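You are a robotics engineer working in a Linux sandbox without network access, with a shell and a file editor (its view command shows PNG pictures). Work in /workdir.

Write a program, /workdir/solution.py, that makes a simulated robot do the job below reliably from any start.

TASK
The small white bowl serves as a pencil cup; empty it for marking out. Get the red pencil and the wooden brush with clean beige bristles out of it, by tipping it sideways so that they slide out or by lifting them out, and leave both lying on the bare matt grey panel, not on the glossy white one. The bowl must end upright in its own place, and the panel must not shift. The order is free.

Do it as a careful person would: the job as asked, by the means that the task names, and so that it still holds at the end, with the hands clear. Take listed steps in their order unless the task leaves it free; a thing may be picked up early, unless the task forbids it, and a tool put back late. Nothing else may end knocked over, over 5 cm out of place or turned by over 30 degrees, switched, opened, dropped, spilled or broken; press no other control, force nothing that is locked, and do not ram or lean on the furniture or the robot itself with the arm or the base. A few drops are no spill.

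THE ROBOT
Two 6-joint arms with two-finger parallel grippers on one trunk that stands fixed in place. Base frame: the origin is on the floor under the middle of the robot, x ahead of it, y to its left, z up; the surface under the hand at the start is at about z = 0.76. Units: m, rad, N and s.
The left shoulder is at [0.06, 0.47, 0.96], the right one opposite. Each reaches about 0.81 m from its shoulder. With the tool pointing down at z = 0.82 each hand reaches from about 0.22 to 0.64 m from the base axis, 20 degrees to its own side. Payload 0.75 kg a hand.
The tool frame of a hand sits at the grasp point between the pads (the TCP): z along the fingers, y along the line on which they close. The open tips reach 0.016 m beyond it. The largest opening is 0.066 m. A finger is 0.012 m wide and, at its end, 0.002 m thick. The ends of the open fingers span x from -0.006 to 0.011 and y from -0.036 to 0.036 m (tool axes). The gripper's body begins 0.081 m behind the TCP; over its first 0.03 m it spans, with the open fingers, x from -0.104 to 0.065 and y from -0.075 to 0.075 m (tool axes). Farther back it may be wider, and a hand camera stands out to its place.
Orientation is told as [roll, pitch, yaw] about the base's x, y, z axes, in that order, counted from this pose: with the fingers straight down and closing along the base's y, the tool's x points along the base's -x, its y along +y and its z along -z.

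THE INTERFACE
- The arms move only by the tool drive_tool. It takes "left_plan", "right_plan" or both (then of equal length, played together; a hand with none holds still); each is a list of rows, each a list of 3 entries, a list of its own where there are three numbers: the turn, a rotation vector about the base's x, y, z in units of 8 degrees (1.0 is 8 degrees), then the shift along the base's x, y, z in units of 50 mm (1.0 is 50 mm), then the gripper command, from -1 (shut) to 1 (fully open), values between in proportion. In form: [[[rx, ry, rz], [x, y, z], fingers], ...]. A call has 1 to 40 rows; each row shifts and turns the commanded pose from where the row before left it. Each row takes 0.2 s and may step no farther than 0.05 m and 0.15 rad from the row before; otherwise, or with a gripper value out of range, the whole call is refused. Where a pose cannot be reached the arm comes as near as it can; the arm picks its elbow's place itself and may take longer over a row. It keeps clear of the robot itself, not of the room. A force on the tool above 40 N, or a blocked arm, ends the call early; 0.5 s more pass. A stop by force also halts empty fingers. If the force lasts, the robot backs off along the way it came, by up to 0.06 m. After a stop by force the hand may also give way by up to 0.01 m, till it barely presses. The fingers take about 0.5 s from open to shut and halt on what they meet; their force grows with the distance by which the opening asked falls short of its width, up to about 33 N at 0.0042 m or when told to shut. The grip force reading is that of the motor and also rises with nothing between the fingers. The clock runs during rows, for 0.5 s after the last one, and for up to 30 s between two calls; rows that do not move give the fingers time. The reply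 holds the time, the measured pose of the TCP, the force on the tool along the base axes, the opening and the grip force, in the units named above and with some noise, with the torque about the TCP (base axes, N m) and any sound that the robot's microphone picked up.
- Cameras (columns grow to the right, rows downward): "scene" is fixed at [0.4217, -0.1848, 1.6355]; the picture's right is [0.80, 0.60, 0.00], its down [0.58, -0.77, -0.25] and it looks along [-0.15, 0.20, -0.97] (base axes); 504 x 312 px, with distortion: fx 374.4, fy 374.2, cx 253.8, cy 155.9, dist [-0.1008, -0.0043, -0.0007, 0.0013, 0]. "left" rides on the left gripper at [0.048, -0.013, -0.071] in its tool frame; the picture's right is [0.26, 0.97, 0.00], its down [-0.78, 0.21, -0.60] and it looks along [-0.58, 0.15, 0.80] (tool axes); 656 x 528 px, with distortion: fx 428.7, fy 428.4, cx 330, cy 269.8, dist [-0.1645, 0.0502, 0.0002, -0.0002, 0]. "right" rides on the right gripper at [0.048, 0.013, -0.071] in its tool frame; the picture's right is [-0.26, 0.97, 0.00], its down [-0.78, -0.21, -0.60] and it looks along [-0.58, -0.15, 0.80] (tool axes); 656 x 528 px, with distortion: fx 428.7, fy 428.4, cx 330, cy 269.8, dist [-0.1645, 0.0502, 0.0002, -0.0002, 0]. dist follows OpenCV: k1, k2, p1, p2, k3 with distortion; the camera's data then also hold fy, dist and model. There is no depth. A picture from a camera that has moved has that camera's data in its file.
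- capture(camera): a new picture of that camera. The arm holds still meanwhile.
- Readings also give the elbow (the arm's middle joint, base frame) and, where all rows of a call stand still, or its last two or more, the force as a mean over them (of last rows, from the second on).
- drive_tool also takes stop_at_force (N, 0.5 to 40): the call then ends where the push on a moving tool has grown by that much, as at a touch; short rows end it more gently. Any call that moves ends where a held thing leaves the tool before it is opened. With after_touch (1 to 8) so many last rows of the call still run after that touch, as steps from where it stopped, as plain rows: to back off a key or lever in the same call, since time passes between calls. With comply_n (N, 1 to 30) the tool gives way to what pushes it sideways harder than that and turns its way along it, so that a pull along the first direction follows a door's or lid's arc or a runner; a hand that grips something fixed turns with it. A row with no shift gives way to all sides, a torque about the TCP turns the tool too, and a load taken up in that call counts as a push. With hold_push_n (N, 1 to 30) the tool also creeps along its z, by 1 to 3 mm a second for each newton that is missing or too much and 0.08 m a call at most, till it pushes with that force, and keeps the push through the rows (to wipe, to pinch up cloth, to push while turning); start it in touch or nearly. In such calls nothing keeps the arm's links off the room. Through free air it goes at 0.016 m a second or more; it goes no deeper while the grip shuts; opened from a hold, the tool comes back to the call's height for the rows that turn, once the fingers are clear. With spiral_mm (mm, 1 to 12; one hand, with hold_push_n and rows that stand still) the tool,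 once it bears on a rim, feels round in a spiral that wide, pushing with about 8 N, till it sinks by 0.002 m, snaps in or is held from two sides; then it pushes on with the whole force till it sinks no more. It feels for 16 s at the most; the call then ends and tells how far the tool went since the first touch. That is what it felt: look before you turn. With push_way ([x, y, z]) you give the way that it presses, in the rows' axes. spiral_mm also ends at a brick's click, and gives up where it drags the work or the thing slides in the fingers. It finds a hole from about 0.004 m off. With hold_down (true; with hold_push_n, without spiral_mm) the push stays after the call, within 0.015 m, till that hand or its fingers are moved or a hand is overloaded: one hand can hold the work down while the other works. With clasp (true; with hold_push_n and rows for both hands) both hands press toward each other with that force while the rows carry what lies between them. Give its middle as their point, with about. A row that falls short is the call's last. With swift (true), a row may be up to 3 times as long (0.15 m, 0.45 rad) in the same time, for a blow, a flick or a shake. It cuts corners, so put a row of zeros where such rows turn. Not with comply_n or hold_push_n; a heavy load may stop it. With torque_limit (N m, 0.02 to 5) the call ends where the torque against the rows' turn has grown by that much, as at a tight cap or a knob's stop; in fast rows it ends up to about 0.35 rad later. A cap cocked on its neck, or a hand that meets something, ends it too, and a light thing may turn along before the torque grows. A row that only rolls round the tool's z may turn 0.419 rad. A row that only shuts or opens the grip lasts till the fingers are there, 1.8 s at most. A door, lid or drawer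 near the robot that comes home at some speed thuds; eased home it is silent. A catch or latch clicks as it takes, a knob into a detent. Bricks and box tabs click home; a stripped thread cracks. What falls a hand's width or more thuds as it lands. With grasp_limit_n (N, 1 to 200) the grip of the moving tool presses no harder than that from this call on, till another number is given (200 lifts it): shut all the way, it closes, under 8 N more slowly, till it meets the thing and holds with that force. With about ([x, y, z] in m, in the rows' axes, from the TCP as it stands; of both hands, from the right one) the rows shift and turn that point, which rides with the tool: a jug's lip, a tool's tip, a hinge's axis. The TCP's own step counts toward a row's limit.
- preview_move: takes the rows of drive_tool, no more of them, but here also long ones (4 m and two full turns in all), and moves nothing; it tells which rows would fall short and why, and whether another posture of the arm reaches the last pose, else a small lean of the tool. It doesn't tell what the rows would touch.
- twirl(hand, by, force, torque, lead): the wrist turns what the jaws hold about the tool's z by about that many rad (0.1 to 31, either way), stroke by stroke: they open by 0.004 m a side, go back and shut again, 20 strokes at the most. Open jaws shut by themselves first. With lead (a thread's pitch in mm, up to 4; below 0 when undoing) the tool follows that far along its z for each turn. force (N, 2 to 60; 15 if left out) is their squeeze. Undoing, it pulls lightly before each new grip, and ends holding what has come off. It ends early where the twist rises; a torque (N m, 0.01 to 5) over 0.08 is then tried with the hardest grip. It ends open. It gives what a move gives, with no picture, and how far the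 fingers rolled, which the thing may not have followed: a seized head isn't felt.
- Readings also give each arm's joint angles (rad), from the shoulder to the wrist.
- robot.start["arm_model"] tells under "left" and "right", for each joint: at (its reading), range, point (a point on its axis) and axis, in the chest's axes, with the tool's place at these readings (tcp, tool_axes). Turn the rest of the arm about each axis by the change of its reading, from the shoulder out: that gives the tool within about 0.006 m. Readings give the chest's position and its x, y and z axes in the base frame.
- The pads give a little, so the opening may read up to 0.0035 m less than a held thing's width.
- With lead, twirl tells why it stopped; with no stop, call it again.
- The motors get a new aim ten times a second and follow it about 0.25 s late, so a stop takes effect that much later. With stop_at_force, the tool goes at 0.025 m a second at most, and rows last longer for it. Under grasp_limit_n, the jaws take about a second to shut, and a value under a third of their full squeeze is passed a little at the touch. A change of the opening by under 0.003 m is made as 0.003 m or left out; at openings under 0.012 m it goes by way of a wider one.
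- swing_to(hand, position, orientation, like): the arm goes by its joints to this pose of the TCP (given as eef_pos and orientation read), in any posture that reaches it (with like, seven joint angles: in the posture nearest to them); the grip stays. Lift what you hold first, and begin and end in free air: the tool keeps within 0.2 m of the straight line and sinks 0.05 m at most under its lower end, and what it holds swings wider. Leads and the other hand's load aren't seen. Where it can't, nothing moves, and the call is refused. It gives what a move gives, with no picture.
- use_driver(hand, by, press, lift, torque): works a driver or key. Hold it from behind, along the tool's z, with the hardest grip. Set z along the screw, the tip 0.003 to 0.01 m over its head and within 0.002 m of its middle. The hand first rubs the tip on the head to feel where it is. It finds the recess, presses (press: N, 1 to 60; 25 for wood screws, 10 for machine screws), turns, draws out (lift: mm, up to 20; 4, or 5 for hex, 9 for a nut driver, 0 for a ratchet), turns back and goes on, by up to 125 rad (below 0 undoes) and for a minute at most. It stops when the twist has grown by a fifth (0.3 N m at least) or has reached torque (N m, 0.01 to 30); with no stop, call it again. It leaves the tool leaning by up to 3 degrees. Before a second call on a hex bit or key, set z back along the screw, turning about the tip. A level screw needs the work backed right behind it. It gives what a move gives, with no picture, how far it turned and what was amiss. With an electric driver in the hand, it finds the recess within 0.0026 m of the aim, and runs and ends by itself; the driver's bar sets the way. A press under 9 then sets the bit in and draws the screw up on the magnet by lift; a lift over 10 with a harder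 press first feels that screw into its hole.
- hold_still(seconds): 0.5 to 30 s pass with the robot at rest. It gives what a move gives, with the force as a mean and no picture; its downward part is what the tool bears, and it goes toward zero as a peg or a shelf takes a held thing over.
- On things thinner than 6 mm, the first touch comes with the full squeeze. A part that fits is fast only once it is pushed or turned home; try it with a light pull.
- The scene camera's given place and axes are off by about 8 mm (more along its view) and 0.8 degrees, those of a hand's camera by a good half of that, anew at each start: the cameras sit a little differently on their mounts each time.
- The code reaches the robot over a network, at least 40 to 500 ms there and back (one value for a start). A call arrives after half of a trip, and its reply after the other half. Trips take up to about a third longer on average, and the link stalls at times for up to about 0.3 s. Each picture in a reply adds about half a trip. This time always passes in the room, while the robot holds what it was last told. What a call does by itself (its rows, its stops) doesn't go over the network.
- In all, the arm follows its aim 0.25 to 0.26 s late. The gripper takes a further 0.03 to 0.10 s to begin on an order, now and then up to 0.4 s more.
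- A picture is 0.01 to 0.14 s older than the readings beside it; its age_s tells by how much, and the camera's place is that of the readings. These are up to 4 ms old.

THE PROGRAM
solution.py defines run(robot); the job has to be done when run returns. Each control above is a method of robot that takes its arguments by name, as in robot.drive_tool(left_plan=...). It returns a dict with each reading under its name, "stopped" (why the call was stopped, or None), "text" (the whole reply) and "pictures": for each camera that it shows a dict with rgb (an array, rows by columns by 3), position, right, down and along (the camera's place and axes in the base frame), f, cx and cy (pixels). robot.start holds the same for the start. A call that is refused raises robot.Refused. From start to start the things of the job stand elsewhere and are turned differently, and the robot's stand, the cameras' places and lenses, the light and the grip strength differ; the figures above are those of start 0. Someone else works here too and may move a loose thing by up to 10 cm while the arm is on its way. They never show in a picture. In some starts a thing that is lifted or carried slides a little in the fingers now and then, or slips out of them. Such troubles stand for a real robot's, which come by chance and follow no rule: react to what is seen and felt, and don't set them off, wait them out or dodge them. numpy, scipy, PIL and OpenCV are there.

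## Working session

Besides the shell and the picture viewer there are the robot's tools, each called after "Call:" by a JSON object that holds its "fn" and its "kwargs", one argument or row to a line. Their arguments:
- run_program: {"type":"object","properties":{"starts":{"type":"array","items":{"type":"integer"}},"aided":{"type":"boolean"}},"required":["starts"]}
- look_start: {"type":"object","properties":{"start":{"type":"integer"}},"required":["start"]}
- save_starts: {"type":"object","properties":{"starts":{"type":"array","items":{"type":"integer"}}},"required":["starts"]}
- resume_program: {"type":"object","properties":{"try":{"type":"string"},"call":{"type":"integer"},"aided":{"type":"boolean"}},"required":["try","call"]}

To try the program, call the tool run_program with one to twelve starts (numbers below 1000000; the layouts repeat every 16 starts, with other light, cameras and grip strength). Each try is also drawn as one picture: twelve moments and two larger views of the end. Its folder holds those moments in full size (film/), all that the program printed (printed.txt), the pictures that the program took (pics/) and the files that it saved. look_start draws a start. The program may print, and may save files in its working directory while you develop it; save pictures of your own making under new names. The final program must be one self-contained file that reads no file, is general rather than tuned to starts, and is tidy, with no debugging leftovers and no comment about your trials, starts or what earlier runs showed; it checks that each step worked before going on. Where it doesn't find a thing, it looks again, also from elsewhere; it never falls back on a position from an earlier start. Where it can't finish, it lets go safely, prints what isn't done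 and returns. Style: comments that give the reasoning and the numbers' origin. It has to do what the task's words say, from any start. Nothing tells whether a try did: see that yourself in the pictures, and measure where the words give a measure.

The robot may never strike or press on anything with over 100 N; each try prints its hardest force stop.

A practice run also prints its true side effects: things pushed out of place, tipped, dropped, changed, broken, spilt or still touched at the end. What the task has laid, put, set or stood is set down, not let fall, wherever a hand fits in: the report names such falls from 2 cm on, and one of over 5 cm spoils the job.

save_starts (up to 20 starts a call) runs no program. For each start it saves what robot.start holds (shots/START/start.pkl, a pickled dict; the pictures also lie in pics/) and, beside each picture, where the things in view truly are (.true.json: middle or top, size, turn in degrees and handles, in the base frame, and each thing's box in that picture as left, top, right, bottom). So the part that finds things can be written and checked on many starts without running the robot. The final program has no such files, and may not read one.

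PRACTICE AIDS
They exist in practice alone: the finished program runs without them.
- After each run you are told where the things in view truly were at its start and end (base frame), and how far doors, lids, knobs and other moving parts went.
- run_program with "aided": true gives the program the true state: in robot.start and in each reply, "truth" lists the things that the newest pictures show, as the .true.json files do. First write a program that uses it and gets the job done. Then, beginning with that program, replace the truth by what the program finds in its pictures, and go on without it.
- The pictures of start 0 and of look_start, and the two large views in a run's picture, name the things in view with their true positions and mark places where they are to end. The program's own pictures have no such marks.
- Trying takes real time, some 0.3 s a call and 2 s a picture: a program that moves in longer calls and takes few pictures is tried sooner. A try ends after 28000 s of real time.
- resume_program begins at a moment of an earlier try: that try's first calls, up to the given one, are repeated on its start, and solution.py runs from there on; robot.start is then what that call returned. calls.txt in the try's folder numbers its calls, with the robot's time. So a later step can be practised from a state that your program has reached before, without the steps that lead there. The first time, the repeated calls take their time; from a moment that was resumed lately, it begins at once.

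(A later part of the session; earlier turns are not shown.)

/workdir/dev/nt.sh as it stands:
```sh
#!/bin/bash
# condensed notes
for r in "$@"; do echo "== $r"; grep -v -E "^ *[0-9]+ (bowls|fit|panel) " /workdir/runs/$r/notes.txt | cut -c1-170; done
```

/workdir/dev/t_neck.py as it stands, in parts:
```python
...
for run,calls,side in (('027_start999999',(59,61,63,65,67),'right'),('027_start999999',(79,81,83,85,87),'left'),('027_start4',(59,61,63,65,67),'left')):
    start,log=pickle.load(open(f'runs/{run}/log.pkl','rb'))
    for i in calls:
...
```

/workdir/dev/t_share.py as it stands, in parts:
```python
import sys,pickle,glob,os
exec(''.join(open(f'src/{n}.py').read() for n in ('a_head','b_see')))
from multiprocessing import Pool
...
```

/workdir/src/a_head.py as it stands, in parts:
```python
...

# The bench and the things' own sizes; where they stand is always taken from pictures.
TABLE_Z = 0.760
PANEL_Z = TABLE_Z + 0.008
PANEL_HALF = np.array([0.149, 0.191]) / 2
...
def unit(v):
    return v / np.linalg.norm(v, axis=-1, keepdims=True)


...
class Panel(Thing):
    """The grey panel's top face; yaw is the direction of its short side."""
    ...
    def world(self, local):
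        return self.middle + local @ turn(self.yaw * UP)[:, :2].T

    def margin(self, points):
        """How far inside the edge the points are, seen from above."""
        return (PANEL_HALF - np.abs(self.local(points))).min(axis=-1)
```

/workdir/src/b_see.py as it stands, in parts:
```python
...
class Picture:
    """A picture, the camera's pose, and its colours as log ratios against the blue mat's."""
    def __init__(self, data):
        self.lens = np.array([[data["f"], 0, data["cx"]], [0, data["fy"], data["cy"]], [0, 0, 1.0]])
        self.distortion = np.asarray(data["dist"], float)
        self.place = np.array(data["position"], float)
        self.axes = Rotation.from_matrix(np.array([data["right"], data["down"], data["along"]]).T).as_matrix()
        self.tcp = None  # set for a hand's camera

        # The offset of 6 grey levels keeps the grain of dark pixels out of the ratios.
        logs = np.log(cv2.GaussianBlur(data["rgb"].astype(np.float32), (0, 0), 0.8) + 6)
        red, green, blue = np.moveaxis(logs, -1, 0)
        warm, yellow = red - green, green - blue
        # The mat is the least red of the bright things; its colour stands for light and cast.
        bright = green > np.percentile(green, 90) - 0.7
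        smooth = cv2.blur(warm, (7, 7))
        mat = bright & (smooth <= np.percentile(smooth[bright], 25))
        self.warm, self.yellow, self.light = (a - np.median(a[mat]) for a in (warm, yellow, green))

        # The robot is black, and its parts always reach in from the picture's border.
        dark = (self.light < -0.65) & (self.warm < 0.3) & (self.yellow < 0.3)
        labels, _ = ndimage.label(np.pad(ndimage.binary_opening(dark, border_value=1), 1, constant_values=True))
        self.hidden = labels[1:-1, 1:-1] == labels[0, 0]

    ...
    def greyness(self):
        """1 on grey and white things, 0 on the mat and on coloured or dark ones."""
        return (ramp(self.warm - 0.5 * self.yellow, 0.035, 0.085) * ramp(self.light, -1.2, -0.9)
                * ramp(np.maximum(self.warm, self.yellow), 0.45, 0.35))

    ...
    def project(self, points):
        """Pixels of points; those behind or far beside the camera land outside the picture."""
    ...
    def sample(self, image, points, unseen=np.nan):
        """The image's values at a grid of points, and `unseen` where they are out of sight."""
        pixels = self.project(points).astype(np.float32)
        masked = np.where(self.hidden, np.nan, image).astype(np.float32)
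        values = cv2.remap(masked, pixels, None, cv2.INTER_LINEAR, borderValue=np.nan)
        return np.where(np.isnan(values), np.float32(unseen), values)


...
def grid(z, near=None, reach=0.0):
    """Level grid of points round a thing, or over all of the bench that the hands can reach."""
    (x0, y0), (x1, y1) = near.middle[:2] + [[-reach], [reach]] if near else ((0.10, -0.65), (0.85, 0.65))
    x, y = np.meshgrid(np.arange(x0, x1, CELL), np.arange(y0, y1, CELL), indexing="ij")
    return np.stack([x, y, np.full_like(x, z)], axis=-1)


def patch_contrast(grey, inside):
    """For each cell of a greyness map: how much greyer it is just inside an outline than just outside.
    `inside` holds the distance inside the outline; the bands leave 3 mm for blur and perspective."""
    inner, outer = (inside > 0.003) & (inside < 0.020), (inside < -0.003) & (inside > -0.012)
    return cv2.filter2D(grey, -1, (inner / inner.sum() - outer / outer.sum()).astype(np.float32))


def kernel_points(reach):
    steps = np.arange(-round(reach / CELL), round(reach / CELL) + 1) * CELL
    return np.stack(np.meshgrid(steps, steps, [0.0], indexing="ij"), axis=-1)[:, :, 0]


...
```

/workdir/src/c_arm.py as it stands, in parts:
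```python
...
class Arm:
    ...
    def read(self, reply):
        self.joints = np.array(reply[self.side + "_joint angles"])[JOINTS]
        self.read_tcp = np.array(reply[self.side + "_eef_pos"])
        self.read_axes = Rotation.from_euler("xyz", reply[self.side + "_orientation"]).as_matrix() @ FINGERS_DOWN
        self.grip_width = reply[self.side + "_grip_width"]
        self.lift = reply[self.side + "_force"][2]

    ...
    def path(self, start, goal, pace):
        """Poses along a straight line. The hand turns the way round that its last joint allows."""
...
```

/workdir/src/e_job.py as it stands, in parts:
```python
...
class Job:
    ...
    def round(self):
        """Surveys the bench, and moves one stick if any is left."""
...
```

Call:
{"fn": "run_program", "kwargs": {
  "starts": [132,149,159,160,153,154],
  "aided": true
}}

```text
start 132: the program ran to its end; ended at 324 s after 185 calls; force stops 0; side effects: none; picture: runs/042_start132/film.png
truly, at the start (base frame, m): pencil middle [0.485, 0.199, 0.81], turned -90.0 degrees; bare panel top [0.437, -0.152, 0.768], turned -147.0 degrees; paint brush middle [0.51, 0.199, 0.809], turned -93.0 degrees; bare panel middle [0.437, -0.152, 0.764], turned -145.0 degrees; small bowl middle [0.5, 0.16, 0.786], turned -90.0 degrees; unpainted slat middle [0.63, 0.4, 0.764], turned -89.0 degrees; glue brush middle [0.59, -0.363, 0.764], turned 38.0 degrees; unpainted slat middle [0.636, 0.448, 0.764], turned -90.0 degrees; paper sheet middle [0.7, -0.2, 0.76], its own corners [[0.551, -0.095, 0.76], [0.551, -0.305, 0.761], [0.848, -0.305, 0.761], [0.848, -0.095, 0.76]], 100% lying open; glued panel middle [0.707, -0.193, 0.764], turned -88.0 degrees; painted board middle [0.705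, -0.014, 0.764], turned -91.0 degrees; red-tipped slat middle [0.727, -0.082, 0.772], turned -92.0 degrees
truly, at the end (base frame, m): pencil middle [0.413, -0.167, 0.772], turned -74.0 degrees; bare panel top [0.437, -0.152, 0.768], turned -147.0 degrees; paint brush middle [0.455, -0.135, 0.772], turned -76.0 degrees; veined round pebble middle [0.541, -0.49, 0.767], turned 66.0 degrees; round pebble middle [0.55, -0.506, 0.769], turned -29.0 degrees; small long pebble middle [0.55, -0.478, 0.766], turned -166.0 degrees; speckled round pebble middle [0.549, -0.523, 0.767], turned -142.0 degrees; chipped pebble middle [0.556, -0.49, 0.768], turned 111.0 degrees; small veined round pebble middle [0.549, -0.537, 0.767], turned -80.0 degrees; speckled round pebble middle [0.55, -0.555, 0.767], turned 147.0 degrees; round pebble middle [0.545, -0.574, 0.77], turned 125.0 degrees; small veined angular pebble middle [0.565, -0.48, 0.767], turned 22.0 degrees; speckled long pebble middle [0.562, -0.53, 0.766], turned 34.0 degrees; veined angular pebble middle [0.568, -0.514, 0.767], turned 40.0 degrees; speckled round pebble middle [0.565, -0.544, 0.77], turned -163.0 degrees; speckled round pebble middle [0.547, -0.596, 0.768], turned -159.0 degrees
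The pencil lies on the grey panel.
The brush lies on the grey panel.

start 149: the program ran to its end; ended at 252 s after 129 calls; force stops 0; side effects: none; picture: runs/042_start149/film.png
truly, at the start (base frame, m): pencil middle [0.485, 0.199, 0.81], turned -90.0 degrees; bare panel top [0.419, -0.128, 0.768], turned -111.0 degrees; paint brush middle [0.51, 0.199, 0.809], turned -93.0 degrees; bare panel middle [0.419, -0.128, 0.764], turned -109.0 degrees; small bowl middle [0.5, 0.16, 0.786], turned -90.0 degrees; unpainted slat middle [0.63, 0.4, 0.764], turned -89.0 degrees; unpainted slat middle [0.636, 0.448, 0.764], turned -90.0 degrees; unpainted slat middle [0.63, 0.496, 0.764], turned -87.0 degrees; unpainted slat middle [0.636, 0.544, 0.764], turned -90.0 degrees; unpainted slat middle [0.63, 0.592, 0.764], turned -91.0 degrees; painted board middle [0.705, -0.014, 0.764], turned -91.0 degrees; red-tipped slat middle [0.727, -0.082, 0.772], turned -92.0 degrees; blue-dabbed slat middle [0.731, -0.055, 0.772], turned -91.0 degrees; paper sheet middle [0.7, -0.2, 0.76], its own corners [[0.552, -0.095, 0.76], [0.552, -0.305, 0.761], [0.848, -0.305, 0.761], [0.849, -0.095, 0.76]], 100% lying open; red-streaked slat middle [0.732, -0.022, 0.772], turned -92.0 degrees; glued panel middle [0.707, -0.193, 0.764], turned -88.0 degrees
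truly, at the end (base frame, m): pencil middle [0.443, -0.082, 0.772], turned -35.0 degrees; bare panel top [0.418, -0.128, 0.768], turned -111.0 degrees; paint brush middle [0.444, -0.101, 0.772], turned -33.0 degrees; small long pebble middle [0.55, -0.478, 0.766], turned -166.0 degrees; round pebble middle [0.55, -0.506, 0.769], turned -29.0 degrees; speckled round pebble middle [0.55, -0.523, 0.767], turned -142.0 degrees; chipped pebble middle [0.556, -0.49, 0.768], turned 111.0 degrees; small veined round pebble middle [0.549, -0.537, 0.767], turned -80.0 degrees; small veined angular pebble middle [0.565, -0.48, 0.767], turned 22.0 degrees; speckled round pebble middle [0.55, -0.555, 0.767], turned 147.0 degrees; round pebble middle [0.545, -0.574, 0.77], turned 125.0 degrees; speckled long pebble middle [0.562, -0.529, 0.766], turned 34.0 degrees; veined angular pebble middle [0.569, -0.514, 0.767], turned 40.0 degrees; speckled round pebble middle [0.565, -0.544, 0.77], turned -163.0 degrees; large angular pebble middle [0.579, -0.491, 0.771], turned -136.0 degrees; speckled round pebble middle [0.547, -0.596, 0.768], turned -159.0 degrees
The pencil lies on the grey panel.
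The brush lies on the grey panel.

start 159: the program ran to its end; ended at 355 s after 198 calls; force stops 0; side effects: none; picture: runs/042_start159/film.png
truly, at the start (base frame, m): pencil middle [0.435, 0.149, 0.81], turned -90.0 degrees; bare panel top [0.415, -0.138, 0.768], turned 33.0 degrees; paint brush middle [0.46, 0.149, 0.809], turned -93.0 degrees; bare panel middle [0.415, -0.138, 0.764], turned 35.0 degrees; small bowl middle [0.45, 0.11, 0.786], turned -90.0 degrees; unpainted slat middle [0.58, 0.35, 0.764], turned -89.0 degrees; unpainted slat middle [0.586, 0.398, 0.764], turned -90.0 degrees; painted board middle [0.655, -0.064, 0.764], turned -91.0 degrees; red-tipped slat middle [0.677, -0.132, 0.772], turned -92.0 degrees; blue-dabbed slat middle [0.681, -0.105, 0.772], turned -91.0 degrees; red-streaked slat middle [0.682, -0.072, 0.772], turned -92.0 degrees; pink-and-green slat middle [0.682, -0.038, 0.772], turned -90.0 degrees; unpainted slat middle [0.58, 0.446, 0.764], turned -87.0 degrees; red-blotched slat middle [0.682, -0.009, 0.772], turned -88.0 degrees; paper sheet middle [0.65, -0.25, 0.76], its own corners [[0.502, -0.145, 0.76], [0.502, -0.355, 0.761], [0.798, -0.355, 0.761], [0.798, -0.145, 0.76]], 100% lying open; glued panel middle [0.657, -0.243, 0.764], turned -88.0 degrees
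truly, at the end (base frame, m): pencil middle [0.395, -0.161, 0.772], turned -76.0 degrees; bare panel top [0.415, -0.138, 0.768], turned 33.0 degrees; paint brush middle [0.435, -0.127, 0.772], turned -75.0 degrees; veined round pebble middle [0.491, -0.54, 0.767], turned 66.0 degrees; small long pebble middle [0.5, -0.528, 0.766], turned -166.0 degrees; round pebble middle [0.5, -0.556, 0.769], turned -29.0 degrees; chipped pebble middle [0.506, -0.54, 0.768], turned 111.0 degrees; small veined angular pebble middle [0.515, -0.53, 0.767], turned 22.0 degrees; speckled round pebble middle [0.5, -0.573, 0.767], turned -142.0 degrees; small veined round pebble middle [0.499, -0.587, 0.767], turned -80.0 degrees; large angular pebble middle [0.529, -0.541, 0.771], turned -136.0 degrees; veined angular pebble middle [0.519, -0.564, 0.767], turned 40.0 degrees; speckled long pebble middle [0.512, -0.579, 0.766], turned 34.0 degrees; speckled round pebble middle [0.5, -0.605, 0.767], turned 147.0 degrees; speckled round pebble middle [0.515, -0.594, 0.77], turned -163.0 degrees; round pebble middle [0.495, -0.624, 0.77], turned 125.0 degrees
The pencil lies on the grey panel.
The brush lies on the grey panel.

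start 160: the program ran to its end; ended at 852 s after 390 calls; force stops 0; side effects: none; picture: runs/042_start160/film.png
truly, at the start (base frame, m): pencil middle [0.435, 0.149, 0.81], turned -90.0 degrees; bare panel top [0.348, -0.121, 0.768], turned -72.0 degrees; paint brush middle [0.46, 0.149, 0.809], turned -93.0 degrees; small bowl middle [0.45, 0.11, 0.786], turned -90.0 degrees; bare panel middle [0.348, -0.121, 0.764], turned -70.0 degrees; unpainted slat middle [0.58, 0.35, 0.764], turned -89.0 degrees; unpainted slat middle [0.586, 0.398, 0.764], turned -90.0 degrees; unpainted slat middle [0.58, 0.446, 0.764], turned -87.0 degrees; unpainted slat middle [0.586, 0.494, 0.764], turned -90.0 degrees; unpainted slat middle [0.58, 0.542, 0.764], turned -91.0 degrees; painted board middle [0.655, -0.064, 0.764], turned -91.0 degrees; lid middle [0.78, 0.25, 0.806], turned -90.0 degrees; red-tipped slat middle [0.677, -0.132, 0.772], turned -92.0 degrees; blue-dabbed slat middle [0.681, -0.105, 0.772], turned -91.0 degrees; red-streaked slat middle [0.682, -0.072, 0.772], turned -92.0 degrees; black paint pot middle [0.78, 0.25, 0.784], turned -90.0 degrees
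truly, at the end (base frame, m): pencil middle [0.435, 0.149, 0.81], turned -90.0 degrees; bare panel top [0.348, -0.121, 0.768], turned -72.0 degrees; paint brush middle [0.344, -0.09, 0.772], turned -5.0 degrees; veined round pebble middle [0.491, -0.54, 0.767], turned 66.0 degrees; small long pebble middle [0.5, -0.528, 0.766], turned -166.0 degrees; round pebble middle [0.5, -0.556, 0.769], turned -29.0 degrees; chipped pebble middle [0.506, -0.54, 0.768], turned 111.0 degrees; small veined angular pebble middle [0.515, -0.53, 0.767], turned 22.0 degrees; speckled round pebble middle [0.499, -0.573, 0.767], turned -142.0 degrees; small veined round pebble middle [0.499, -0.587, 0.767], turned -80.0 degrees; large angular pebble middle [0.529, -0.541, 0.771], turned -136.0 degrees; veined angular pebble middle [0.518, -0.564, 0.767], turned 40.0 degrees; speckled long pebble middle [0.512, -0.579, 0.766], turned 34.0 degrees; speckled round pebble middle [0.5, -0.605, 0.767], turned 147.0 degrees; speckled round pebble middle [0.515, -0.594, 0.77], turned -163.0 degrees; round pebble middle [0.495, -0.624, 0.77], turned 125.0 degrees
Setback: what is left is out of sight, out of reach or has no room for the fingers
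Setback: what is left is out of sight, out of reach or has no room for the fingers
Setback: what is left is out of sight, out of reach or has no room for the fingers
Setback: what is left is out of sight, out of reach or has no room for the fingers
Setback: what is left is out of sight, out of reach or has no room for the fingers
Setback: what is left is out of sight, out of reach or has no room for the fingers
Setback: what is left is out of sight, out of reach or has no room for the fingers
Setback: what is left is out of sight, out of reach or has no room for the fingers
Setback: what is left is out of sight, out of reach or has no room for the fingers
Setback: what is left is out of sight, out of reach or has no room for the fingers
Setback: what is left is out of sight, out of reach or has no room for the fingers
Setback: what is left is out of sight, out of reach or has no room for the fingers
Setback: what is left is out of sight, out of reach or has no room for the fingers
Setback: what is left is out of sight, out of reach or has no room for the fingers
Setback: what is left is out of sight, out of reach or has no room for the fingers
Setback: what is left is out of sight, out of reach or has no room for the fingers
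Setback: what is left is out of sight, out of reach or has no room for the fingers
Setback: what is left is out of sight, out of reach or has no room for the fingers
Setback: what is left is out of sight, out of reach or has no room for the fingers
The pencil is NOT seen lying on the grey panel.
The brush lies on the grey panel.

start 153: the program ran to its end; ended at 181 s after 97 calls; force stops 0; side effects: none; picture: runs/042_start153/film.png
truly, at the start (base frame, m): pencil middle [0.435, 0.149, 0.81], turned -90.0 degrees; bare panel top [0.353, -0.082, 0.768], turned -1.0 degrees; paint brush middle [0.46, 0.149, 0.809], turned -93.0 degrees; unpainted slat middle [0.58, 0.35, 0.764], turned -89.0 degrees; bare panel middle [0.353, -0.082, 0.764], turned 1.0 degrees; small bowl middle [0.45, 0.11, 0.786], turned -90.0 degrees; unpainted slat middle [0.586, 0.398, 0.764], turned -90.0 degrees; unpainted slat middle [0.58, 0.446, 0.764], turned -87.0 degrees; unpainted slat middle [0.586, 0.494, 0.764], turned -90.0 degrees; unpainted slat middle [0.58, 0.542, 0.764], turned -91.0 degrees; lid middle [0.78, 0.25, 0.806], turned -90.0 degrees; painted board middle [0.655, -0.064, 0.764], turned -91.0 degrees; black paint pot middle [0.78, 0.25, 0.784], turned -90.0 degrees; red-tipped slat middle [0.677, -0.132, 0.772], turned -92.0 degrees; blue-dabbed slat middle [0.681, -0.105, 0.772], turned -91.0 degrees; red-streaked slat middle [0.682, -0.072, 0.772], turned -92.0 degrees
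truly, at the end (base frame, m): pencil middle [0.319, -0.083, 0.772], turned -68.0 degrees; bare panel top [0.353, -0.082, 0.768], turned -1.0 degrees; paint brush middle [0.379, -0.09, 0.772], turned -67.0 degrees; veined round pebble middle [0.491, -0.54, 0.767], turned 66.0 degrees; small long pebble middle [0.5, -0.528, 0.766], turned -166.0 degrees; round pebble middle [0.5, -0.556, 0.769], turned -29.0 degrees; chipped pebble middle [0.506, -0.54, 0.768], turned 111.0 degrees; small veined angular pebble middle [0.515, -0.53, 0.767], turned 22.0 degrees; speckled round pebble middle [0.499, -0.573, 0.767], turned -142.0 degrees; small veined round pebble middle [0.499, -0.587, 0.767], turned -80.0 degrees; large angular pebble middle [0.529, -0.541, 0.771], turned -136.0 degrees; veined angular pebble middle [0.518, -0.564, 0.767], turned 40.0 degrees; speckled long pebble middle [0.512, -0.579, 0.766], turned 34.0 degrees; speckled round pebble middle [0.5, -0.605, 0.767], turned 147.0 degrees; speckled round pebble middle [0.515, -0.594, 0.77], turned -163.0 degrees; round pebble middle [0.495, -0.624, 0.77], turned 125.0 degrees
The pencil lies on the grey panel.
The brush lies on the grey panel.

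start 154: the program ran to its end; ended at 285 s after 137 calls; force stops 0; side effects: none; picture: runs/042_start154/film.png
truly, at the start (base frame, m): pencil middle [0.435, 0.099, 0.81], turned -90.0 degrees; bare panel top [0.429, -0.172, 0.768], turned -158.0 degrees; paint brush middle [0.46, 0.099, 0.809], turned -93.0 degrees; bare panel middle [0.429, -0.172, 0.764], turned -156.0 degrees; small bowl middle [0.45, 0.06, 0.786], turned -90.0 degrees; unpainted slat middle [0.58, 0.3, 0.764], turned -89.0 degrees; painted board middle [0.655, -0.114, 0.764], turned -91.0 degrees; unpainted slat middle [0.586, 0.348, 0.764], turned -90.0 degrees; red-streaked slat middle [0.682, -0.122, 0.772], turned -92.0 degrees; blue-dabbed slat middle [0.681, -0.155, 0.772], turned -91.0 degrees; pink-and-green slat middle [0.682, -0.089, 0.772], turned -90.0 degrees; red-tipped slat middle [0.677, -0.182, 0.772], turned -92.0 degrees; red-blotched slat middle [0.682, -0.059, 0.772], turned -88.0 degrees; unpainted slat middle [0.58, 0.396, 0.764], turned -87.0 degrees; paper sheet middle [0.65, -0.3, 0.76], its own corners [[0.501, -0.195, 0.76], [0.501, -0.405, 0.761], [0.798, -0.405, 0.761], [0.798, -0.195, 0.76]], 100% lying open; glued panel middle [0.657, -0.293, 0.764], turned -88.0 degrees
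truly, at the end (base frame, m): pencil middle [0.456, -0.168, 0.772], turned -87.0 degrees; bare panel top [0.429, -0.172, 0.768], turned -158.0 degrees; paint brush middle [0.409, -0.185, 0.772], turned -83.0 degrees; veined round pebble middle [0.491, -0.59, 0.767], turned 66.0 degrees; chipped pebble middle [0.506, -0.59, 0.768], turned 111.0 degrees; round pebble middle [0.5, -0.606, 0.769], turned -29.0 degrees; small veined angular pebble middle [0.515, -0.58, 0.767], turned 22.0 degrees; glue brush middle [0.54, -0.463, 0.764], turned 38.0 degrees; speckled round pebble middle [0.499, -0.623, 0.767], turned -142.0 degrees; large angular pebble middle [0.529, -0.591, 0.771], turned -136.0 degrees; veined angular pebble middle [0.518, -0.614, 0.767], turned 40.0 degrees; small veined round pebble middle [0.499, -0.637, 0.767], turned -80.0 degrees; speckled long pebble middle [0.512, -0.629, 0.766], turned 34.0 degrees; long pebble middle [0.552, -0.58, 0.767], turned 14.0 degrees; speckled round pebble middle [0.515, -0.644, 0.77], turned -163.0 degrees; angular pebble middle [0.537, -0.615, 0.769], turned -60.0 degrees
The pencil lies on the grey panel.
The brush lies on the grey panel.
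```

```bash
cd /workdir && dev/nt.sh 042_start160 | head -70; dev/nt.sh 042_start159 | grep -E "seek|again|survey|TRUE|SETB" | head -70
```

```text
== 042_start160
  0 MODE G
  5    TRUE pencil [435. 149. 810.] -90.0 23 [0.778, 0.842]
  5    TRUE paint brush [460. 149. 809.] -93.0 20 [0.776, 0.842]
  7 seek bowl [300. 300. 760.] None
  9    TRUE small bowl [450. 110. 786.] -90.0 0 [0.76, 0.811]
  9 seek bowl [480. 300. 760.] None
 11 seek bowl [300. 180. 760.] [bowl [426. 124.]]
 13    TRUE bare panel [ 348. -121.  764.] -70.0 0 [0.76, 0.768]
 13 again [bowl [436. 112.]]
 15 seek panel [300. 300. 760.] None
 17 seek panel [480. 300. 760.] None
 19 seek panel [300. 180. 760.] None
 21 seek panel [480. 180. 760.] None
 23 seek panel [300.  60. 760.] None
 25 seek panel [480.  60. 760.] None
 28 seek panel [300. -60. 760.] [panel [ 340. -128.] yaw -69.0]
 29 survey [panel [ 340. -128.] yaw -69.0] [436. 112. 811.] [pen [446.1 134.9 811. ] yaw 83.1 rise 0.0] [bru [468.8 132.6 811. ] yaw 76.2 rise 0.0]
 29 plan [left c=5.1 final=True s=4 way=1 lean=-30 -> [pen [ 338.9 -102.7  771.8] yaw 171.0 rise 0.0]]
 39 plan [left c=5.0 final=True s=-6 way=1 lean=-30 -> [bru [349.8 -83.9 772. ] yaw 177.0 rise 0.0]]
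 41 close fit [bru [461.7 146.9 812.2] yaw 89.5 rise 18.1] 1.8 <95 w15.3 10> [  0. -25. -75.]
 43 close fit [bru [461.2 146.5 811.9] yaw 89.6 rise 18.3] 1.9 <86 w14.2 10> [  0.   0. -35.]
 47 at grasp [0.4 0.2 0.2] [0.05 0.19 0.13]
 48 grip 0.0139
 54 at release [ 1.   0.4 -0.2] [bru [350.8 -83.5 785.3] yaw 177.2 rise 0.1]
 59    TRUE paint brush [344. -90. 772.] -5.0 0 [0.767, 0.777]
 61 seek bowl [436. 112. 811.] [bowl [452. 114.]]
 64 seek panel [ 340. -128.  768.] [panel [ 340. -128.] yaw -72.0]
 65 survey [panel [ 340. -128.] yaw -72.0] [452. 114. 811.] [pen [445.5 135.  811. ] yaw 81.9 rise 0.0] [bru [ 355.3 -110.6  768. ] yaw 174.0 rise 0.0]
 65 plan [right c=6.4 final=True s=-34 way=-1 lean=35 -> [pen [ 349.9 -158.4  771.8] yaw -2.0 rise 0.0]]
 75 SETBACK Setback('what is left is out of sight, out of reach or has no room for the fingers')
 80 seek bowl [452. 114. 811.] [bowl [452. 114.]]
 83 seek panel [ 340. -128.  768.] [panel [ 350. -126.] yaw -72.0]
 84 survey [panel [ 350. -126.] yaw -72.0] [452. 114. 811.] [pen [445.7 135.4 811. ] yaw 81.8 rise 0.0] [bru [ 355. -111.  768.] yaw 173.7 rise 0.0]
 84 plan [right c=9.1 final=True s=-39 way=-1 lean=35 -> [pen [ 359.9 -156.4  771.8] yaw -2.0 rise 0.0]]
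 92 SETBACK Setback('what is left is out of sight, out of reach or has no room for the fingers')
 97 seek bowl [452. 114. 811.] [bowl [452. 114.]]
100 seek panel [ 350. -126.  768.] [panel [ 350. -126.] yaw -72.0]
101 survey [panel [ 350. -126.] yaw -72.0] [452. 114. 811.] [pen [445.5 135.  811. ] yaw 81.9 rise 0.0] [bru [ 355.7 -111.1  768. ] yaw 173.5 rise 0.0]
101 plan [right c=10.6 final=True s=-39 way=-1 lean=35 -> [pen [ 359.9 -156.4  771.8] yaw -2.0 rise 0.0]]
109 SETBACK Setback('what is left is out of sight, out of reach or has no room for the fingers')
114 seek bowl [452. 114. 811.] [bowl [452. 114.]]
117 seek panel [ 350. -126.  768.] [panel [ 348. -126.] yaw -72.0]
118 survey [panel [ 348. -126.] yaw -72.0] [452. 114. 811.] [pen [445.4 135.  811. ] yaw 81.7 rise 0.0] [bru [ 355.7 -110.6  768. ] yaw 174.0 rise 0.0]
118 plan [right c=12.0 final=True s=-39 way=-1 lean=35 -> [pen [ 357.9 -156.4  771.8] yaw -2.0 rise 0.0]]
126 SETBACK Setback('what is left is out of sight, out of reach or has no room for the fingers')
131 seek bowl [452. 114. 811.] [bowl [452. 114.]]
134 seek panel [ 348. -126.  768.] [panel [ 350. -126.] yaw -72.0]
135 survey [panel [ 350. -126.] yaw -72.0] [452. 114. 811.] [pen [445.4 135.  811. ] yaw 81.6 rise 0.0] [bru [ 356.7 -110.7  768. ] yaw 173.9 rise 0.0]
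135 plan [right c=13.5 final=True s=-39 way=-1 lean=35 -> [pen [ 359.9 -156.4  771.8] yaw -2.0 rise 0.0]]
143 SETBACK Setback('what is left is out of sight, out of reach or has no room for the fingers')
148 seek bowl [452. 114. 811.] [bowl [452. 114.]]
151 seek panel [ 350. -126.  768.] [panel [ 350. -126.] yaw -72.0]
152 survey [panel [ 350. -126.] yaw -72.0] [452. 114. 811.] [pen [445.6 135.  811. ] yaw 81.6 rise 0.0] [bru [ 355.2 -110.9  768. ] yaw 173.5 rise 0.0]
152 plan [right c=15.1 final=True s=-39 way=-1 lean=35 -> [pen [ 359.9 -156.4  771.8] yaw -2.0 rise 0.0]]
160 SETBACK Setback('what is left is out of sight, out of reach or has no room for the fingers')
165 seek bowl [452. 114. 811.] [bowl [452. 114.]]
168 seek panel [ 350. -126.  768.] [panel [ 350. -126.] yaw -72.0]
169 survey [panel [ 350. -126.] yaw -72.0] [452. 114. 811.] [pen [445.5 135.4 811. ] yaw 81.7 rise 0.0] [bru [ 355.5 -110.6  768. ] yaw 174.0 rise 0.0]
169 plan [right c=16.5 final=True s=-39 way=-1 lean=35 -> [pen [ 359.9 -156.4  771.8] yaw -2.0 rise 0.0]]
177 SETBACK Setback('what is left is out of sight, out of reach or has no room for the fingers')
182 seek bowl [452. 114. 811.] [bowl [452. 114.]]
185 seek panel [ 350. -126.  768.] [panel [ 350. -126.] yaw -72.0]
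186 survey [panel [ 350. -126.] yaw -72.0] [452. 114. 811.] [pen [445.4 135.  811. ] yaw 81.7 rise 0.0] [bru [ 355.5 -110.5  768. ] yaw 173.8 rise 0.0]
186 plan [right c=18.0 final=True s=-39 way=-1 lean=35 -> [pen [ 359.9 -156.4  771.8] yaw -2.0 rise 0.0]]
194 SETBACK Setback('what is left is out of sight, out of reach or has no room for the fingers')
199 seek bowl [452. 114. 811.] [bowl [452. 112.]]
202 seek panel [ 350. -126.  768.] [panel [ 350. -126.] yaw -72.0]
203 survey [panel [ 350. -126.] yaw -72.0] [452. 112. 811.] [pen [445.5 135.  811. ] yaw 81.8 rise 0.0] [bru [ 356.  -110.6  768. ] yaw 174.0 rise 0.0]
203 plan [right c=18.7 final=True s=-59 way=-1 lean=30 -> [pen [ 359.9 -156.4  771.8] yaw -2.0 rise 0.0]]
  5    TRUE pencil [435. 149. 810.] -90.0 23 [0.778, 0.842]
  5    TRUE paint brush [460. 149. 809.] -93.0 20 [0.776, 0.842]
  5    TRUE bare panel [ 415. -138.  764.] 35.0 0 [0.76, 0.768]
  5    TRUE small bowl [450. 110. 786.] -90.0 0 [0.76, 0.811]
  7 seek bowl [300. 300. 760.] None
  9 seek bowl [480. 300. 760.] None
 11 seek bowl [300. 180. 760.] [bowl [430. 116.]]
 13 again [bowl [438. 106.]]
 15 seek panel [300. 300. 760.] None
 17 seek panel [480. 300. 760.] None
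 19 seek panel [300. 180. 760.] None
 21 seek panel [480. 180. 760.] None
 23 seek panel [300.  60. 760.] None
 25 seek panel [480.  60. 760.] None
 28 seek panel [300. -60. 760.] None
 30 seek panel [480. -60. 760.] None
 32 seek panel [ 300. -180.  760.] None
 34 seek panel [ 480. -180.  760.] [panel [ 436. -150.] yaw 36.0]
 35 survey [panel [ 436. -150.] yaw 36.0] [438. 106. 811.] [pen [435.2 153.  811.1] yaw 90.4 rise 22.2] [bru [459.7 149.7 810.8] yaw 86.8 rise 22.9]
 65    TRUE pencil [436. 149. 810.] -90.0 23 [0.778, 0.842]
 65    TRUE paint brush [272.  35. 764.] -94.0 0 [0.759, 0.769]
 67 seek bowl [438. 106. 811.] [bowl [444. 114.]]
 70 seek panel [ 436. -150.  768.] None
 73 seek panel [300. 300. 760.] None
 75 seek panel [480. 300. 760.] None
 77 seek panel [300. 180. 760.] None
 79 seek panel [480. 180. 760.] None
 81 seek panel [300.  60. 760.] None
 83 seek panel [480.  60. 760.] None
 86 seek panel [300. -60. 760.] None
 88 seek panel [480. -60. 760.] None
 90 seek panel [ 300. -180.  760.] None
 92 seek panel [ 480. -180.  760.] [panel [ 434. -150.] yaw 36.0]
 93 survey [panel [ 434. -150.] yaw 36.0] [444. 114. 811.] [pen [435.5 153.8 811.1] yaw 89.5 rise 22.2] [bru [275.   37.1 768. ] yaw 85.5 rise 0.0]
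123    TRUE paint brush [ 435. -127.  772.] -75.0 0 [0.767, 0.777]
125 seek bowl [444. 114. 811.] [bowl [444. 114.]]
128 seek panel [ 434. -150.  768.] [panel [ 420. -130.] yaw 36.0]
129 survey [panel [ 420. -130.] yaw 36.0] [444. 114. 811.] [pen [435.6 154.6 811.1] yaw 89.6 rise 22.2] [bru [ 437.2 -121.3  768. ] yaw 105.1 rise 0.0]
157    TRUE pencil [302.  35. 764.] -108.0 18 [0.759, 0.769]
159 seek bowl [444. 114. 811.] [bowl [446. 114.]]
162 seek panel [ 420. -130.  768.] [panel [ 420. -128.] yaw 36.0]
163 survey [panel [ 420. -128.] yaw 36.0] [446. 114. 811.] [pen [305.3  41.5 768. ] yaw 71.5 rise 0.0] [bru [ 437.2 -121.4  768. ] yaw 105.1 rise 0.0]
192    TRUE pencil [ 395. -161.  772.] -76.0 54 [0.766, 0.777]
194 seek bowl [446. 114. 811.] [bowl [446. 114.]]
197 seek panel [ 420. -128.  768.] [panel [ 420. -128.] yaw 36.0]
198 survey [panel [ 420. -128.] yaw 36.0] [446. 114. 811.] [pen [ 397.2 -152.5  768. ] yaw 103.8 rise 0.0] [bru [ 437.2 -121.4  768. ] yaw 105.1 rise 0.0]
```

```bash
cd /workdir && cat > dev/t_g.py <<'EOF'
import sys,pickle,json,glob; sys.path.insert(0,'dev')
exec(''.join(open(f'src/{n}.py').read() for n in ('a_head','b_see','c_arm','d_plan')))
from PIL import Image
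def load(p):
    d=json.load(open(p[:-4]+'.json')); d['rgb']=np.array(Image.open(p).convert('RGB')); return d
tiles=[]
for run,f in (('042_start160',True),('042_start159',True),('037_start156',False)):
    sc=sorted(glob.glob(f'runs/{run}/pics/*_scene.png'))
    d=load(sc[2])
    if f: d['rgb']=np.array(Image.open(f'runs/{run}/faulted_scene.png').convert('RGB'))
    p=Picture(d)
    mat=(p.greyness()<0.5)&(np.maximum(p.warm,p.yellow)<0.2)&(p.light>-0.65)
    tiles.append(np.hstack([d['rgb'],np.repeat((mat*255).astype(np.uint8)[...,None],3,-1)]))
Image.fromarray(np.vstack(tiles)).save('view/g.png')
EOF
python dev/t_g.py; ls runs/042_start159/pics | head -40
```

```text
000_left.json
000_left.png
000_right.json
000_right.png
000_scene.json
000_scene.png
006_scene.json
006_scene.png
008_left.json
008_left.png
011_left.json
011_left.png
013_left.json
013_left.png
016_left.json
016_left.png
018_left.json
018_left.png
021_left.json
021_left.png
023_left.json
023_left.png
026_left.json
026_left.png
028_left.json
028_left.png
031_left.json
031_left.png
035_right.json
035_right.png
037_right.json
037_right.png
040_right.json
040_right.png
042_right.json
042_right.png
047_left.json
047_left.png
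049_left.json
049_left.png
```

View /workdir/view/g.png

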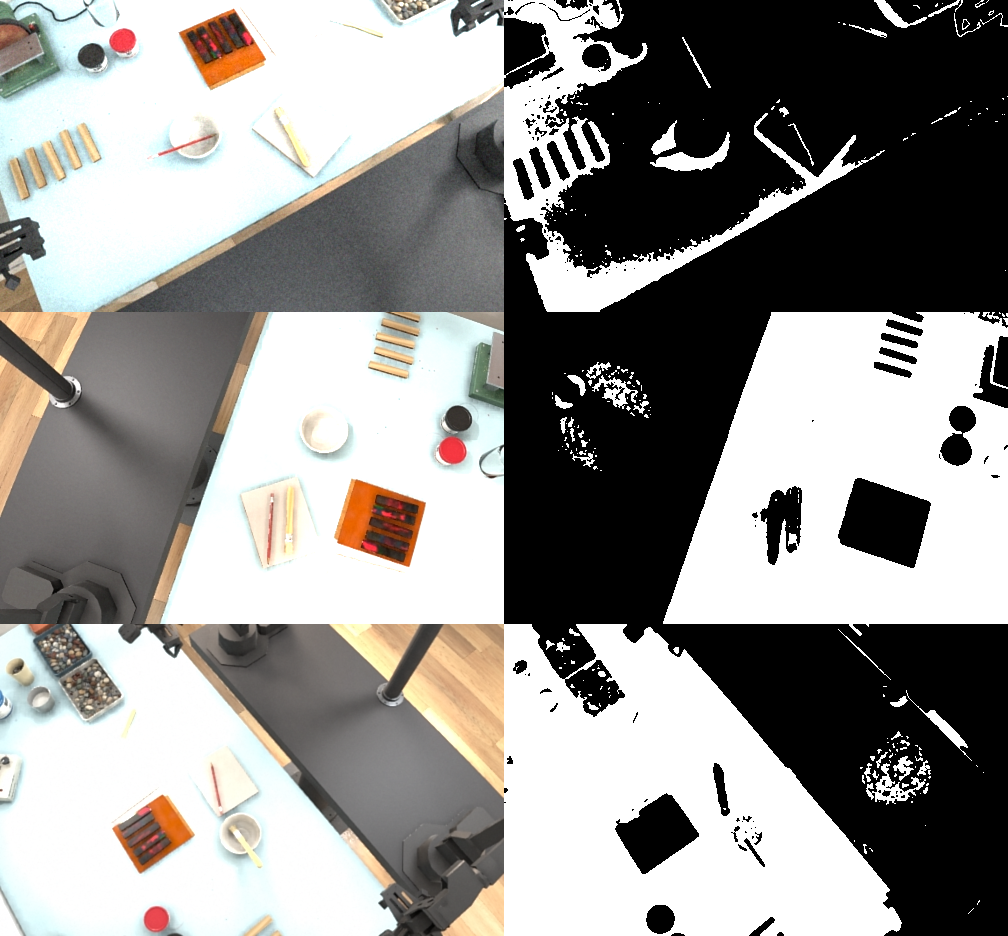

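```bash
cd /workdir && cat > dev/t_g2.py <<'EOF'
import sys,pickle,json,glob; sys.path.insert(0,'dev')
exec(''.join(open(f'src/{n}.py').read() for n in ('a_head','b_see','c_arm','d_plan')))
from PIL import Image, ImageDraw
def best(p):
    points=grid(PANEL_Z); grey=p.sample(p.greyness(),points,0.5); b=(0,None,None)
    for yaw in np.radians(np.arange(0,180,3)):
        sc=patch_contrast(grey,Panel(np.zeros(3),yaw).margin(kernel_points(0.135)))
        i=np.unravel_index(sc.argmax(),sc.shape)
        if sc[i]>b[0]: b=(sc[i],points[i],yaw)
    return b
run=sys.argv[1]; want=[int(a) for a in sys.argv[2:]]
start,log=pickle.load(open(f'runs/{run}/log.pkl','rb'))
tiles=[]
for i,(n,k,rep) in enumerate(log,1):
    if i in want:
        d=rep['pictures'][k['camera']]; p=Picture(d); s=best(p); print(i,k,round(float(s[0]),2),s[1],np.degrees(s[2]))
        im=d['rgb'].copy(); g=np.repeat((p.greyness()*255).astype(np.uint8)[...,None],3,-1); g[p.hidden]=(0,0,160)
        pts=p.project(Panel(s[1],s[2]).world(PANEL_HALF*np.array([[1,1],[1,-1],[-1,-1],[-1,1]]))).astype(np.int32)
        cv2.polylines(g,[pts],True,(255,0,0),1)
        tiles.append(cv2.resize(np.hstack([im,g]),None,fx=.5,fy=.5,interpolation=cv2.INTER_AREA))
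while len(tiles)%2: tiles.append(tiles[0]*0)
Image.fromarray(np.vstack([np.hstack(tiles[i:i+2]) for i in range(0,len(tiles),2)])).save('view/g.png')
EOF
python dev/t_g2.py 042_start159 28 30 32 34 70 92 128 162
```

```text
28 {'camera': 'right'} 0.5 [ 0.446 -0.142  0.768] 33.0
30 {'camera': 'right'} 0.73 [ 0.44  -0.146  0.768] 36.0
32 {'camera': 'right'} 0.48 [ 0.454 -0.156  0.768] 36.0
34 {'camera': 'right'} 0.84 [ 0.442 -0.152  0.768] 36.0
70 {'camera': 'right'} 0.73 [ 0.444 -0.15   0.768] 36.0
92 {'camera': 'right'} 0.83 [ 0.442 -0.152  0.768] 36.0
128 {'camera': 'right'} 0.7 [ 0.444 -0.148  0.768] 36.0
162 {'camera': 'right'} 0.62 [ 0.446 -0.146  0.768] 36.0
```

View /workdir/view/g.png

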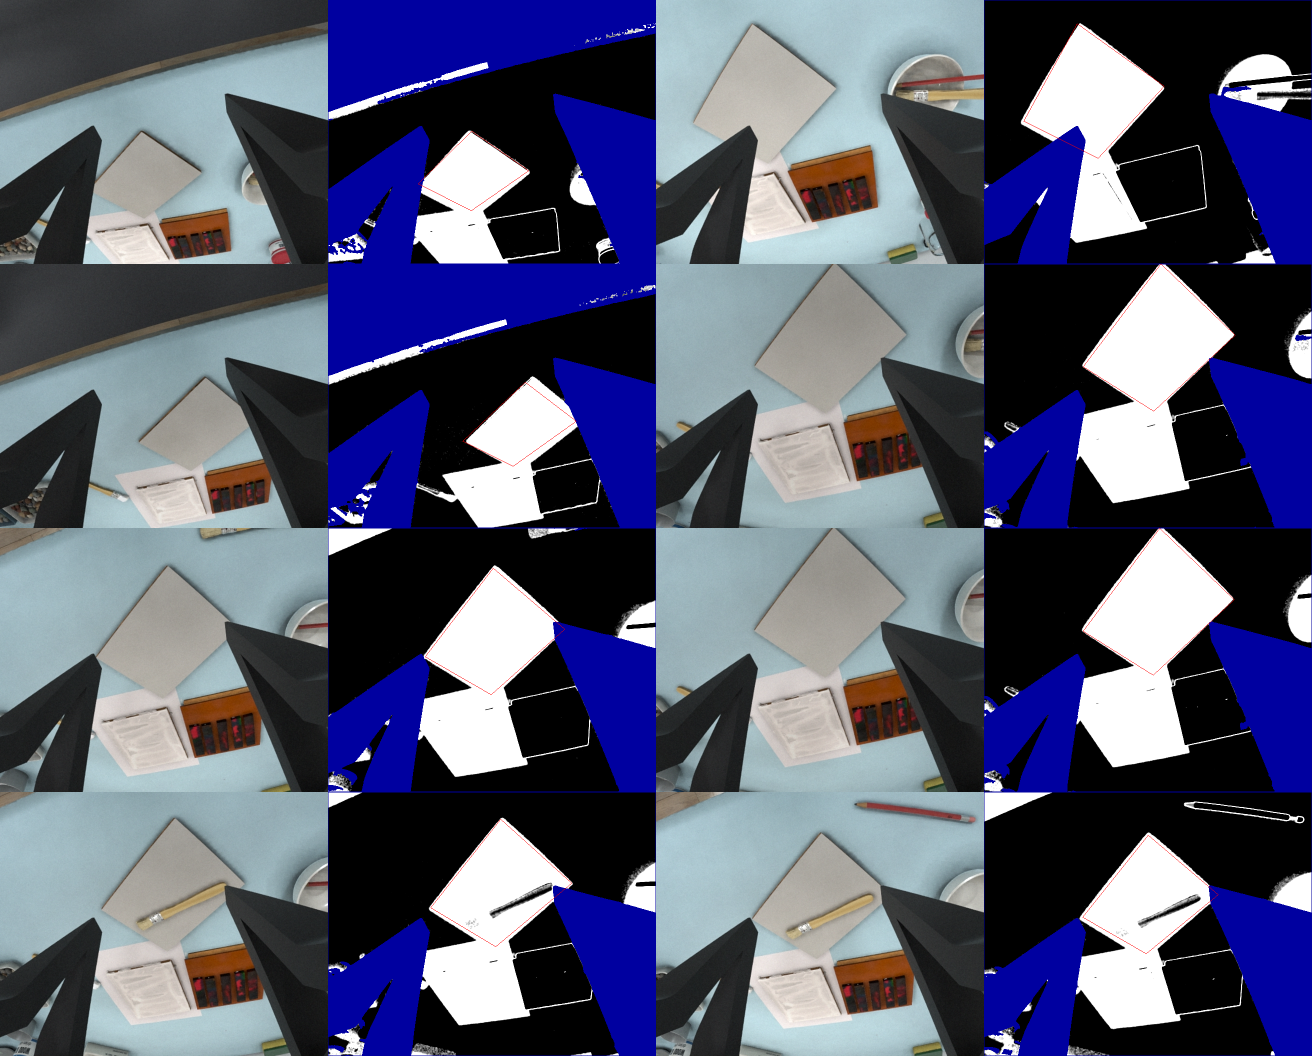

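```bash
cd /workdir && cat > dev/t_g3.py <<'EOF'
import sys,pickle,json,glob; sys.path.insert(0,'dev')
exec(''.join(open(f'src/{n}.py').read() for n in ('a_head','b_see','c_arm','d_plan')))
from multiprocessing import Pool
cv2.setNumThreads(1)
def best(p):
    points=grid(PANEL_Z); grey=p.sample(p.greyness(),points,0.5); b=(0,None,None)
    for yaw in np.radians(np.arange(0,180,3)):
        sc=patch_contrast(grey,Panel(np.zeros(3),yaw).margin(kernel_points(0.135)))
        i=np.unravel_index(sc.argmax(),sc.shape)
        if sc[i]>b[0]: b=(sc[i],points[i],yaw)
    return b
def sides(p,panel,out):
    c=np.array([[1,1],[1,-1],[-1,-1],[-1,1]])*PANEL_HALF
    res=[]
    for a,b in zip(c,np.roll(c,-1,0)):
        res.append(np.linspace(a,b,30)+out*unit(a+b))
    return p.sample(p.greyness(),panel.world(np.array(res)),1.0).mean(axis=1).max()
def one(a):
    tag,d,T=a; p=Picture(d); s=best(p)
    if s[0]<0.45: return None
    pa=Panel(s[1],s[2]); true=np.linalg.norm(s[1][:2]-T[:2])<0.06
    return tag,true,float(s[0]),[float(sides(p,pa,o)) for o in (0.016,0.02,0.025)]
jobs=[]
for r in sorted(glob.glob('runs/04[012]_*')):
    start,log=pickle.load(open(r+'/log.pkl','rb'))
    T=[t for rep in [start]+[l[2] for l in log if isinstance(l[2],dict)] for t in rep.get('truth',[]) if t['name']=='bare panel' and 'top' in t]
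    if not T: continue
    T=np.array(T[0]['top'])
    for i,(n,k,rep) in enumerate(log[:200],1):
        if n=='capture' and k['camera']!='scene' and rep['pictures'][k['camera']]['position'][2]>1.03: jobs.append((('hand',r[5:],i),rep['pictures'][k['camera']],T))
for r in sorted(glob.glob('shots/*/start.pkl')):
    st=pickle.load(open(r,'rb')); f=glob.glob(r[:-9]+'pics/*scene.true.json')
    J=json.load(open(f[0])); J=J if isinstance(J,list) else J.get('things',J.get('truth'))
    T=[t for t in J if t['name']=='bare panel' and 'top' in t]
    if T:
        for c in ('scene','left','right'): jobs.append((('scene' if c=='scene' else 'hand',r[6:-10],c),st['pictures'][c],np.array(T[0]['top'])))
print(len(jobs))
with Pool() as P: R=[r for r in P.map(one,jobs,4) if r]
pickle.dump(R,open('/tmp/g3.pkl','wb'))
for kind in ('scene','hand'):
  for true in (True,False):
    A=np.array([[r[2],*r[3]] for r in R if r[0][0]==kind and r[1]==true])
    if len(A):
        print(kind,true,len(A)); print(np.round(np.percentile(A,[0,5,25,50,75,95,100],axis=0).T,2))
print([ (r[0],round(r[2],2),np.round(r[3],2).tolist()) for r in R if not r[1] and r[3][1]<0.8])
EOF
nproc; time python dev/t_g3.py
```

```text
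2
558
scene True 69
[[0.49 0.53 0.68 0.78 0.9  0.97 0.98]
 [0.   0.01 0.23 0.44 0.68 1.   1.  ]
 [0.   0.04 0.23 0.47 0.7  1.   1.  ]
 [0.   0.11 0.27 0.48 0.87 1.   1.  ]]
scene False 7
[[0.46 0.48 0.53 0.54 0.57 0.6  0.61]
 [0.91 0.93 0.99 1.   1.   1.   1.  ]
 [0.94 0.94 0.97 1.   1.   1.   1.  ]
 [0.76 0.79 0.94 1.   1.   1.   1.  ]]
hand True 209
[[0.46 0.49 0.59 0.7  0.84 0.96 0.99]
 [0.   0.12 0.37 0.67 0.99 1.   1.  ]
 [0.   0.08 0.4  0.67 0.97 1.   1.  ]
 [0.   0.07 0.4  0.67 0.97 1.   1.  ]]
hand False 84
[[0.45 0.46 0.49 0.57 0.62 0.68 0.7 ]
 [0.   0.02 0.15 0.98 1.   1.   1.  ]
 [0.   0.03 0.58 0.99 1.   1.   1.  ]
 [0.   0.04 0.19 0.99 1.   1.   1.  ]]
[(('hand', '041_start132', 11), 0.55, [0.02, 0.03, 0.04]), (('hand', '041_start132', 35), 0.55, [0.03, 0.04, 0.06]), (('hand', '041_start132', 62), 0.55, [0.07, 0.04, 0.05]), (('hand', '041_start132', 89), 0.56, [0.03, 0.03, 0.04]), (('hand', '041_start132', 116), 0.57, [0.03, 0.03, 0.04]), (('hand', '041_start132', 143), 0.55, [0.03, 0.04, 0.05]), (('hand', '041_start132', 170), 0.56, [0.03, 0.03, 0.05]), (('hand', '041_start132', 197), 0.56, [0.03, 0.03, 0.04]), (('hand', '041_start149', 11), 0.6, [0.17, 0.69, 0.16]), (('hand', '041_start149', 50), 0.47, [0.08, 0.06, 0.09]), (('hand', '041_start149', 52), 0.6, [0.19, 0.71, 0.13]), (('hand', '041_start149', 89), 0.47, [0.07, 0.06, 0.03]), (('hand', '041_start149', 91), 0.6, [0.04, 0.62, 0.17]), (('hand', '041_start149', 147), 0.46, [0.07, 0.06, 0.08]), (('hand', '041_start149', 149), 0.62, [0.24, 0.75, 0.15]), (('hand', '041_start149', 199), 0.51, [0.2, 0.27, 0.37]), (('hand', '042_start132', 7), 0.57, [0.26, 0.33, 0.41]), (('hand', '042_start132', 15), 0.57, [0.03, 0.02, 0.03]), (('hand', '042_start149', 7), 0.6, [0.12, 0.7, 0.11]), (('hand', '042_start149',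 15), 0.6, [0.15, 0.72, 0.12]), (('hand', '042_start149', 107), 0.61, [0.08, 0.61, 0.17]), (('hand', '042_start149', 111), 0.47, [0.0, 0.0, 0.0]), (('hand', '042_start149', 115), 0.49, [0.0, 0.0, 0.0]), (('hand', '042_start153', 7), 0.58, [0.07, 0.13, 0.24]), (('hand', '042_start153', 13), 0.57, [0.13, 0.17, 0.2]), (('hand', '042_start154', 7), 0.49, [0.0, 0.51, 0.78]), (('hand', '042_start154', 11), 0.47, [0.73, 0.3, 0.8]), (('hand', '042_start154', 17), 0.5, [0.01, 0.67, 0.8]), (('hand', '042_start154', 21), 0.48, [0.69, 0.24, 0.83])]
real	3m53.864s
user	7m26.247s
sys	0m7.211s
```

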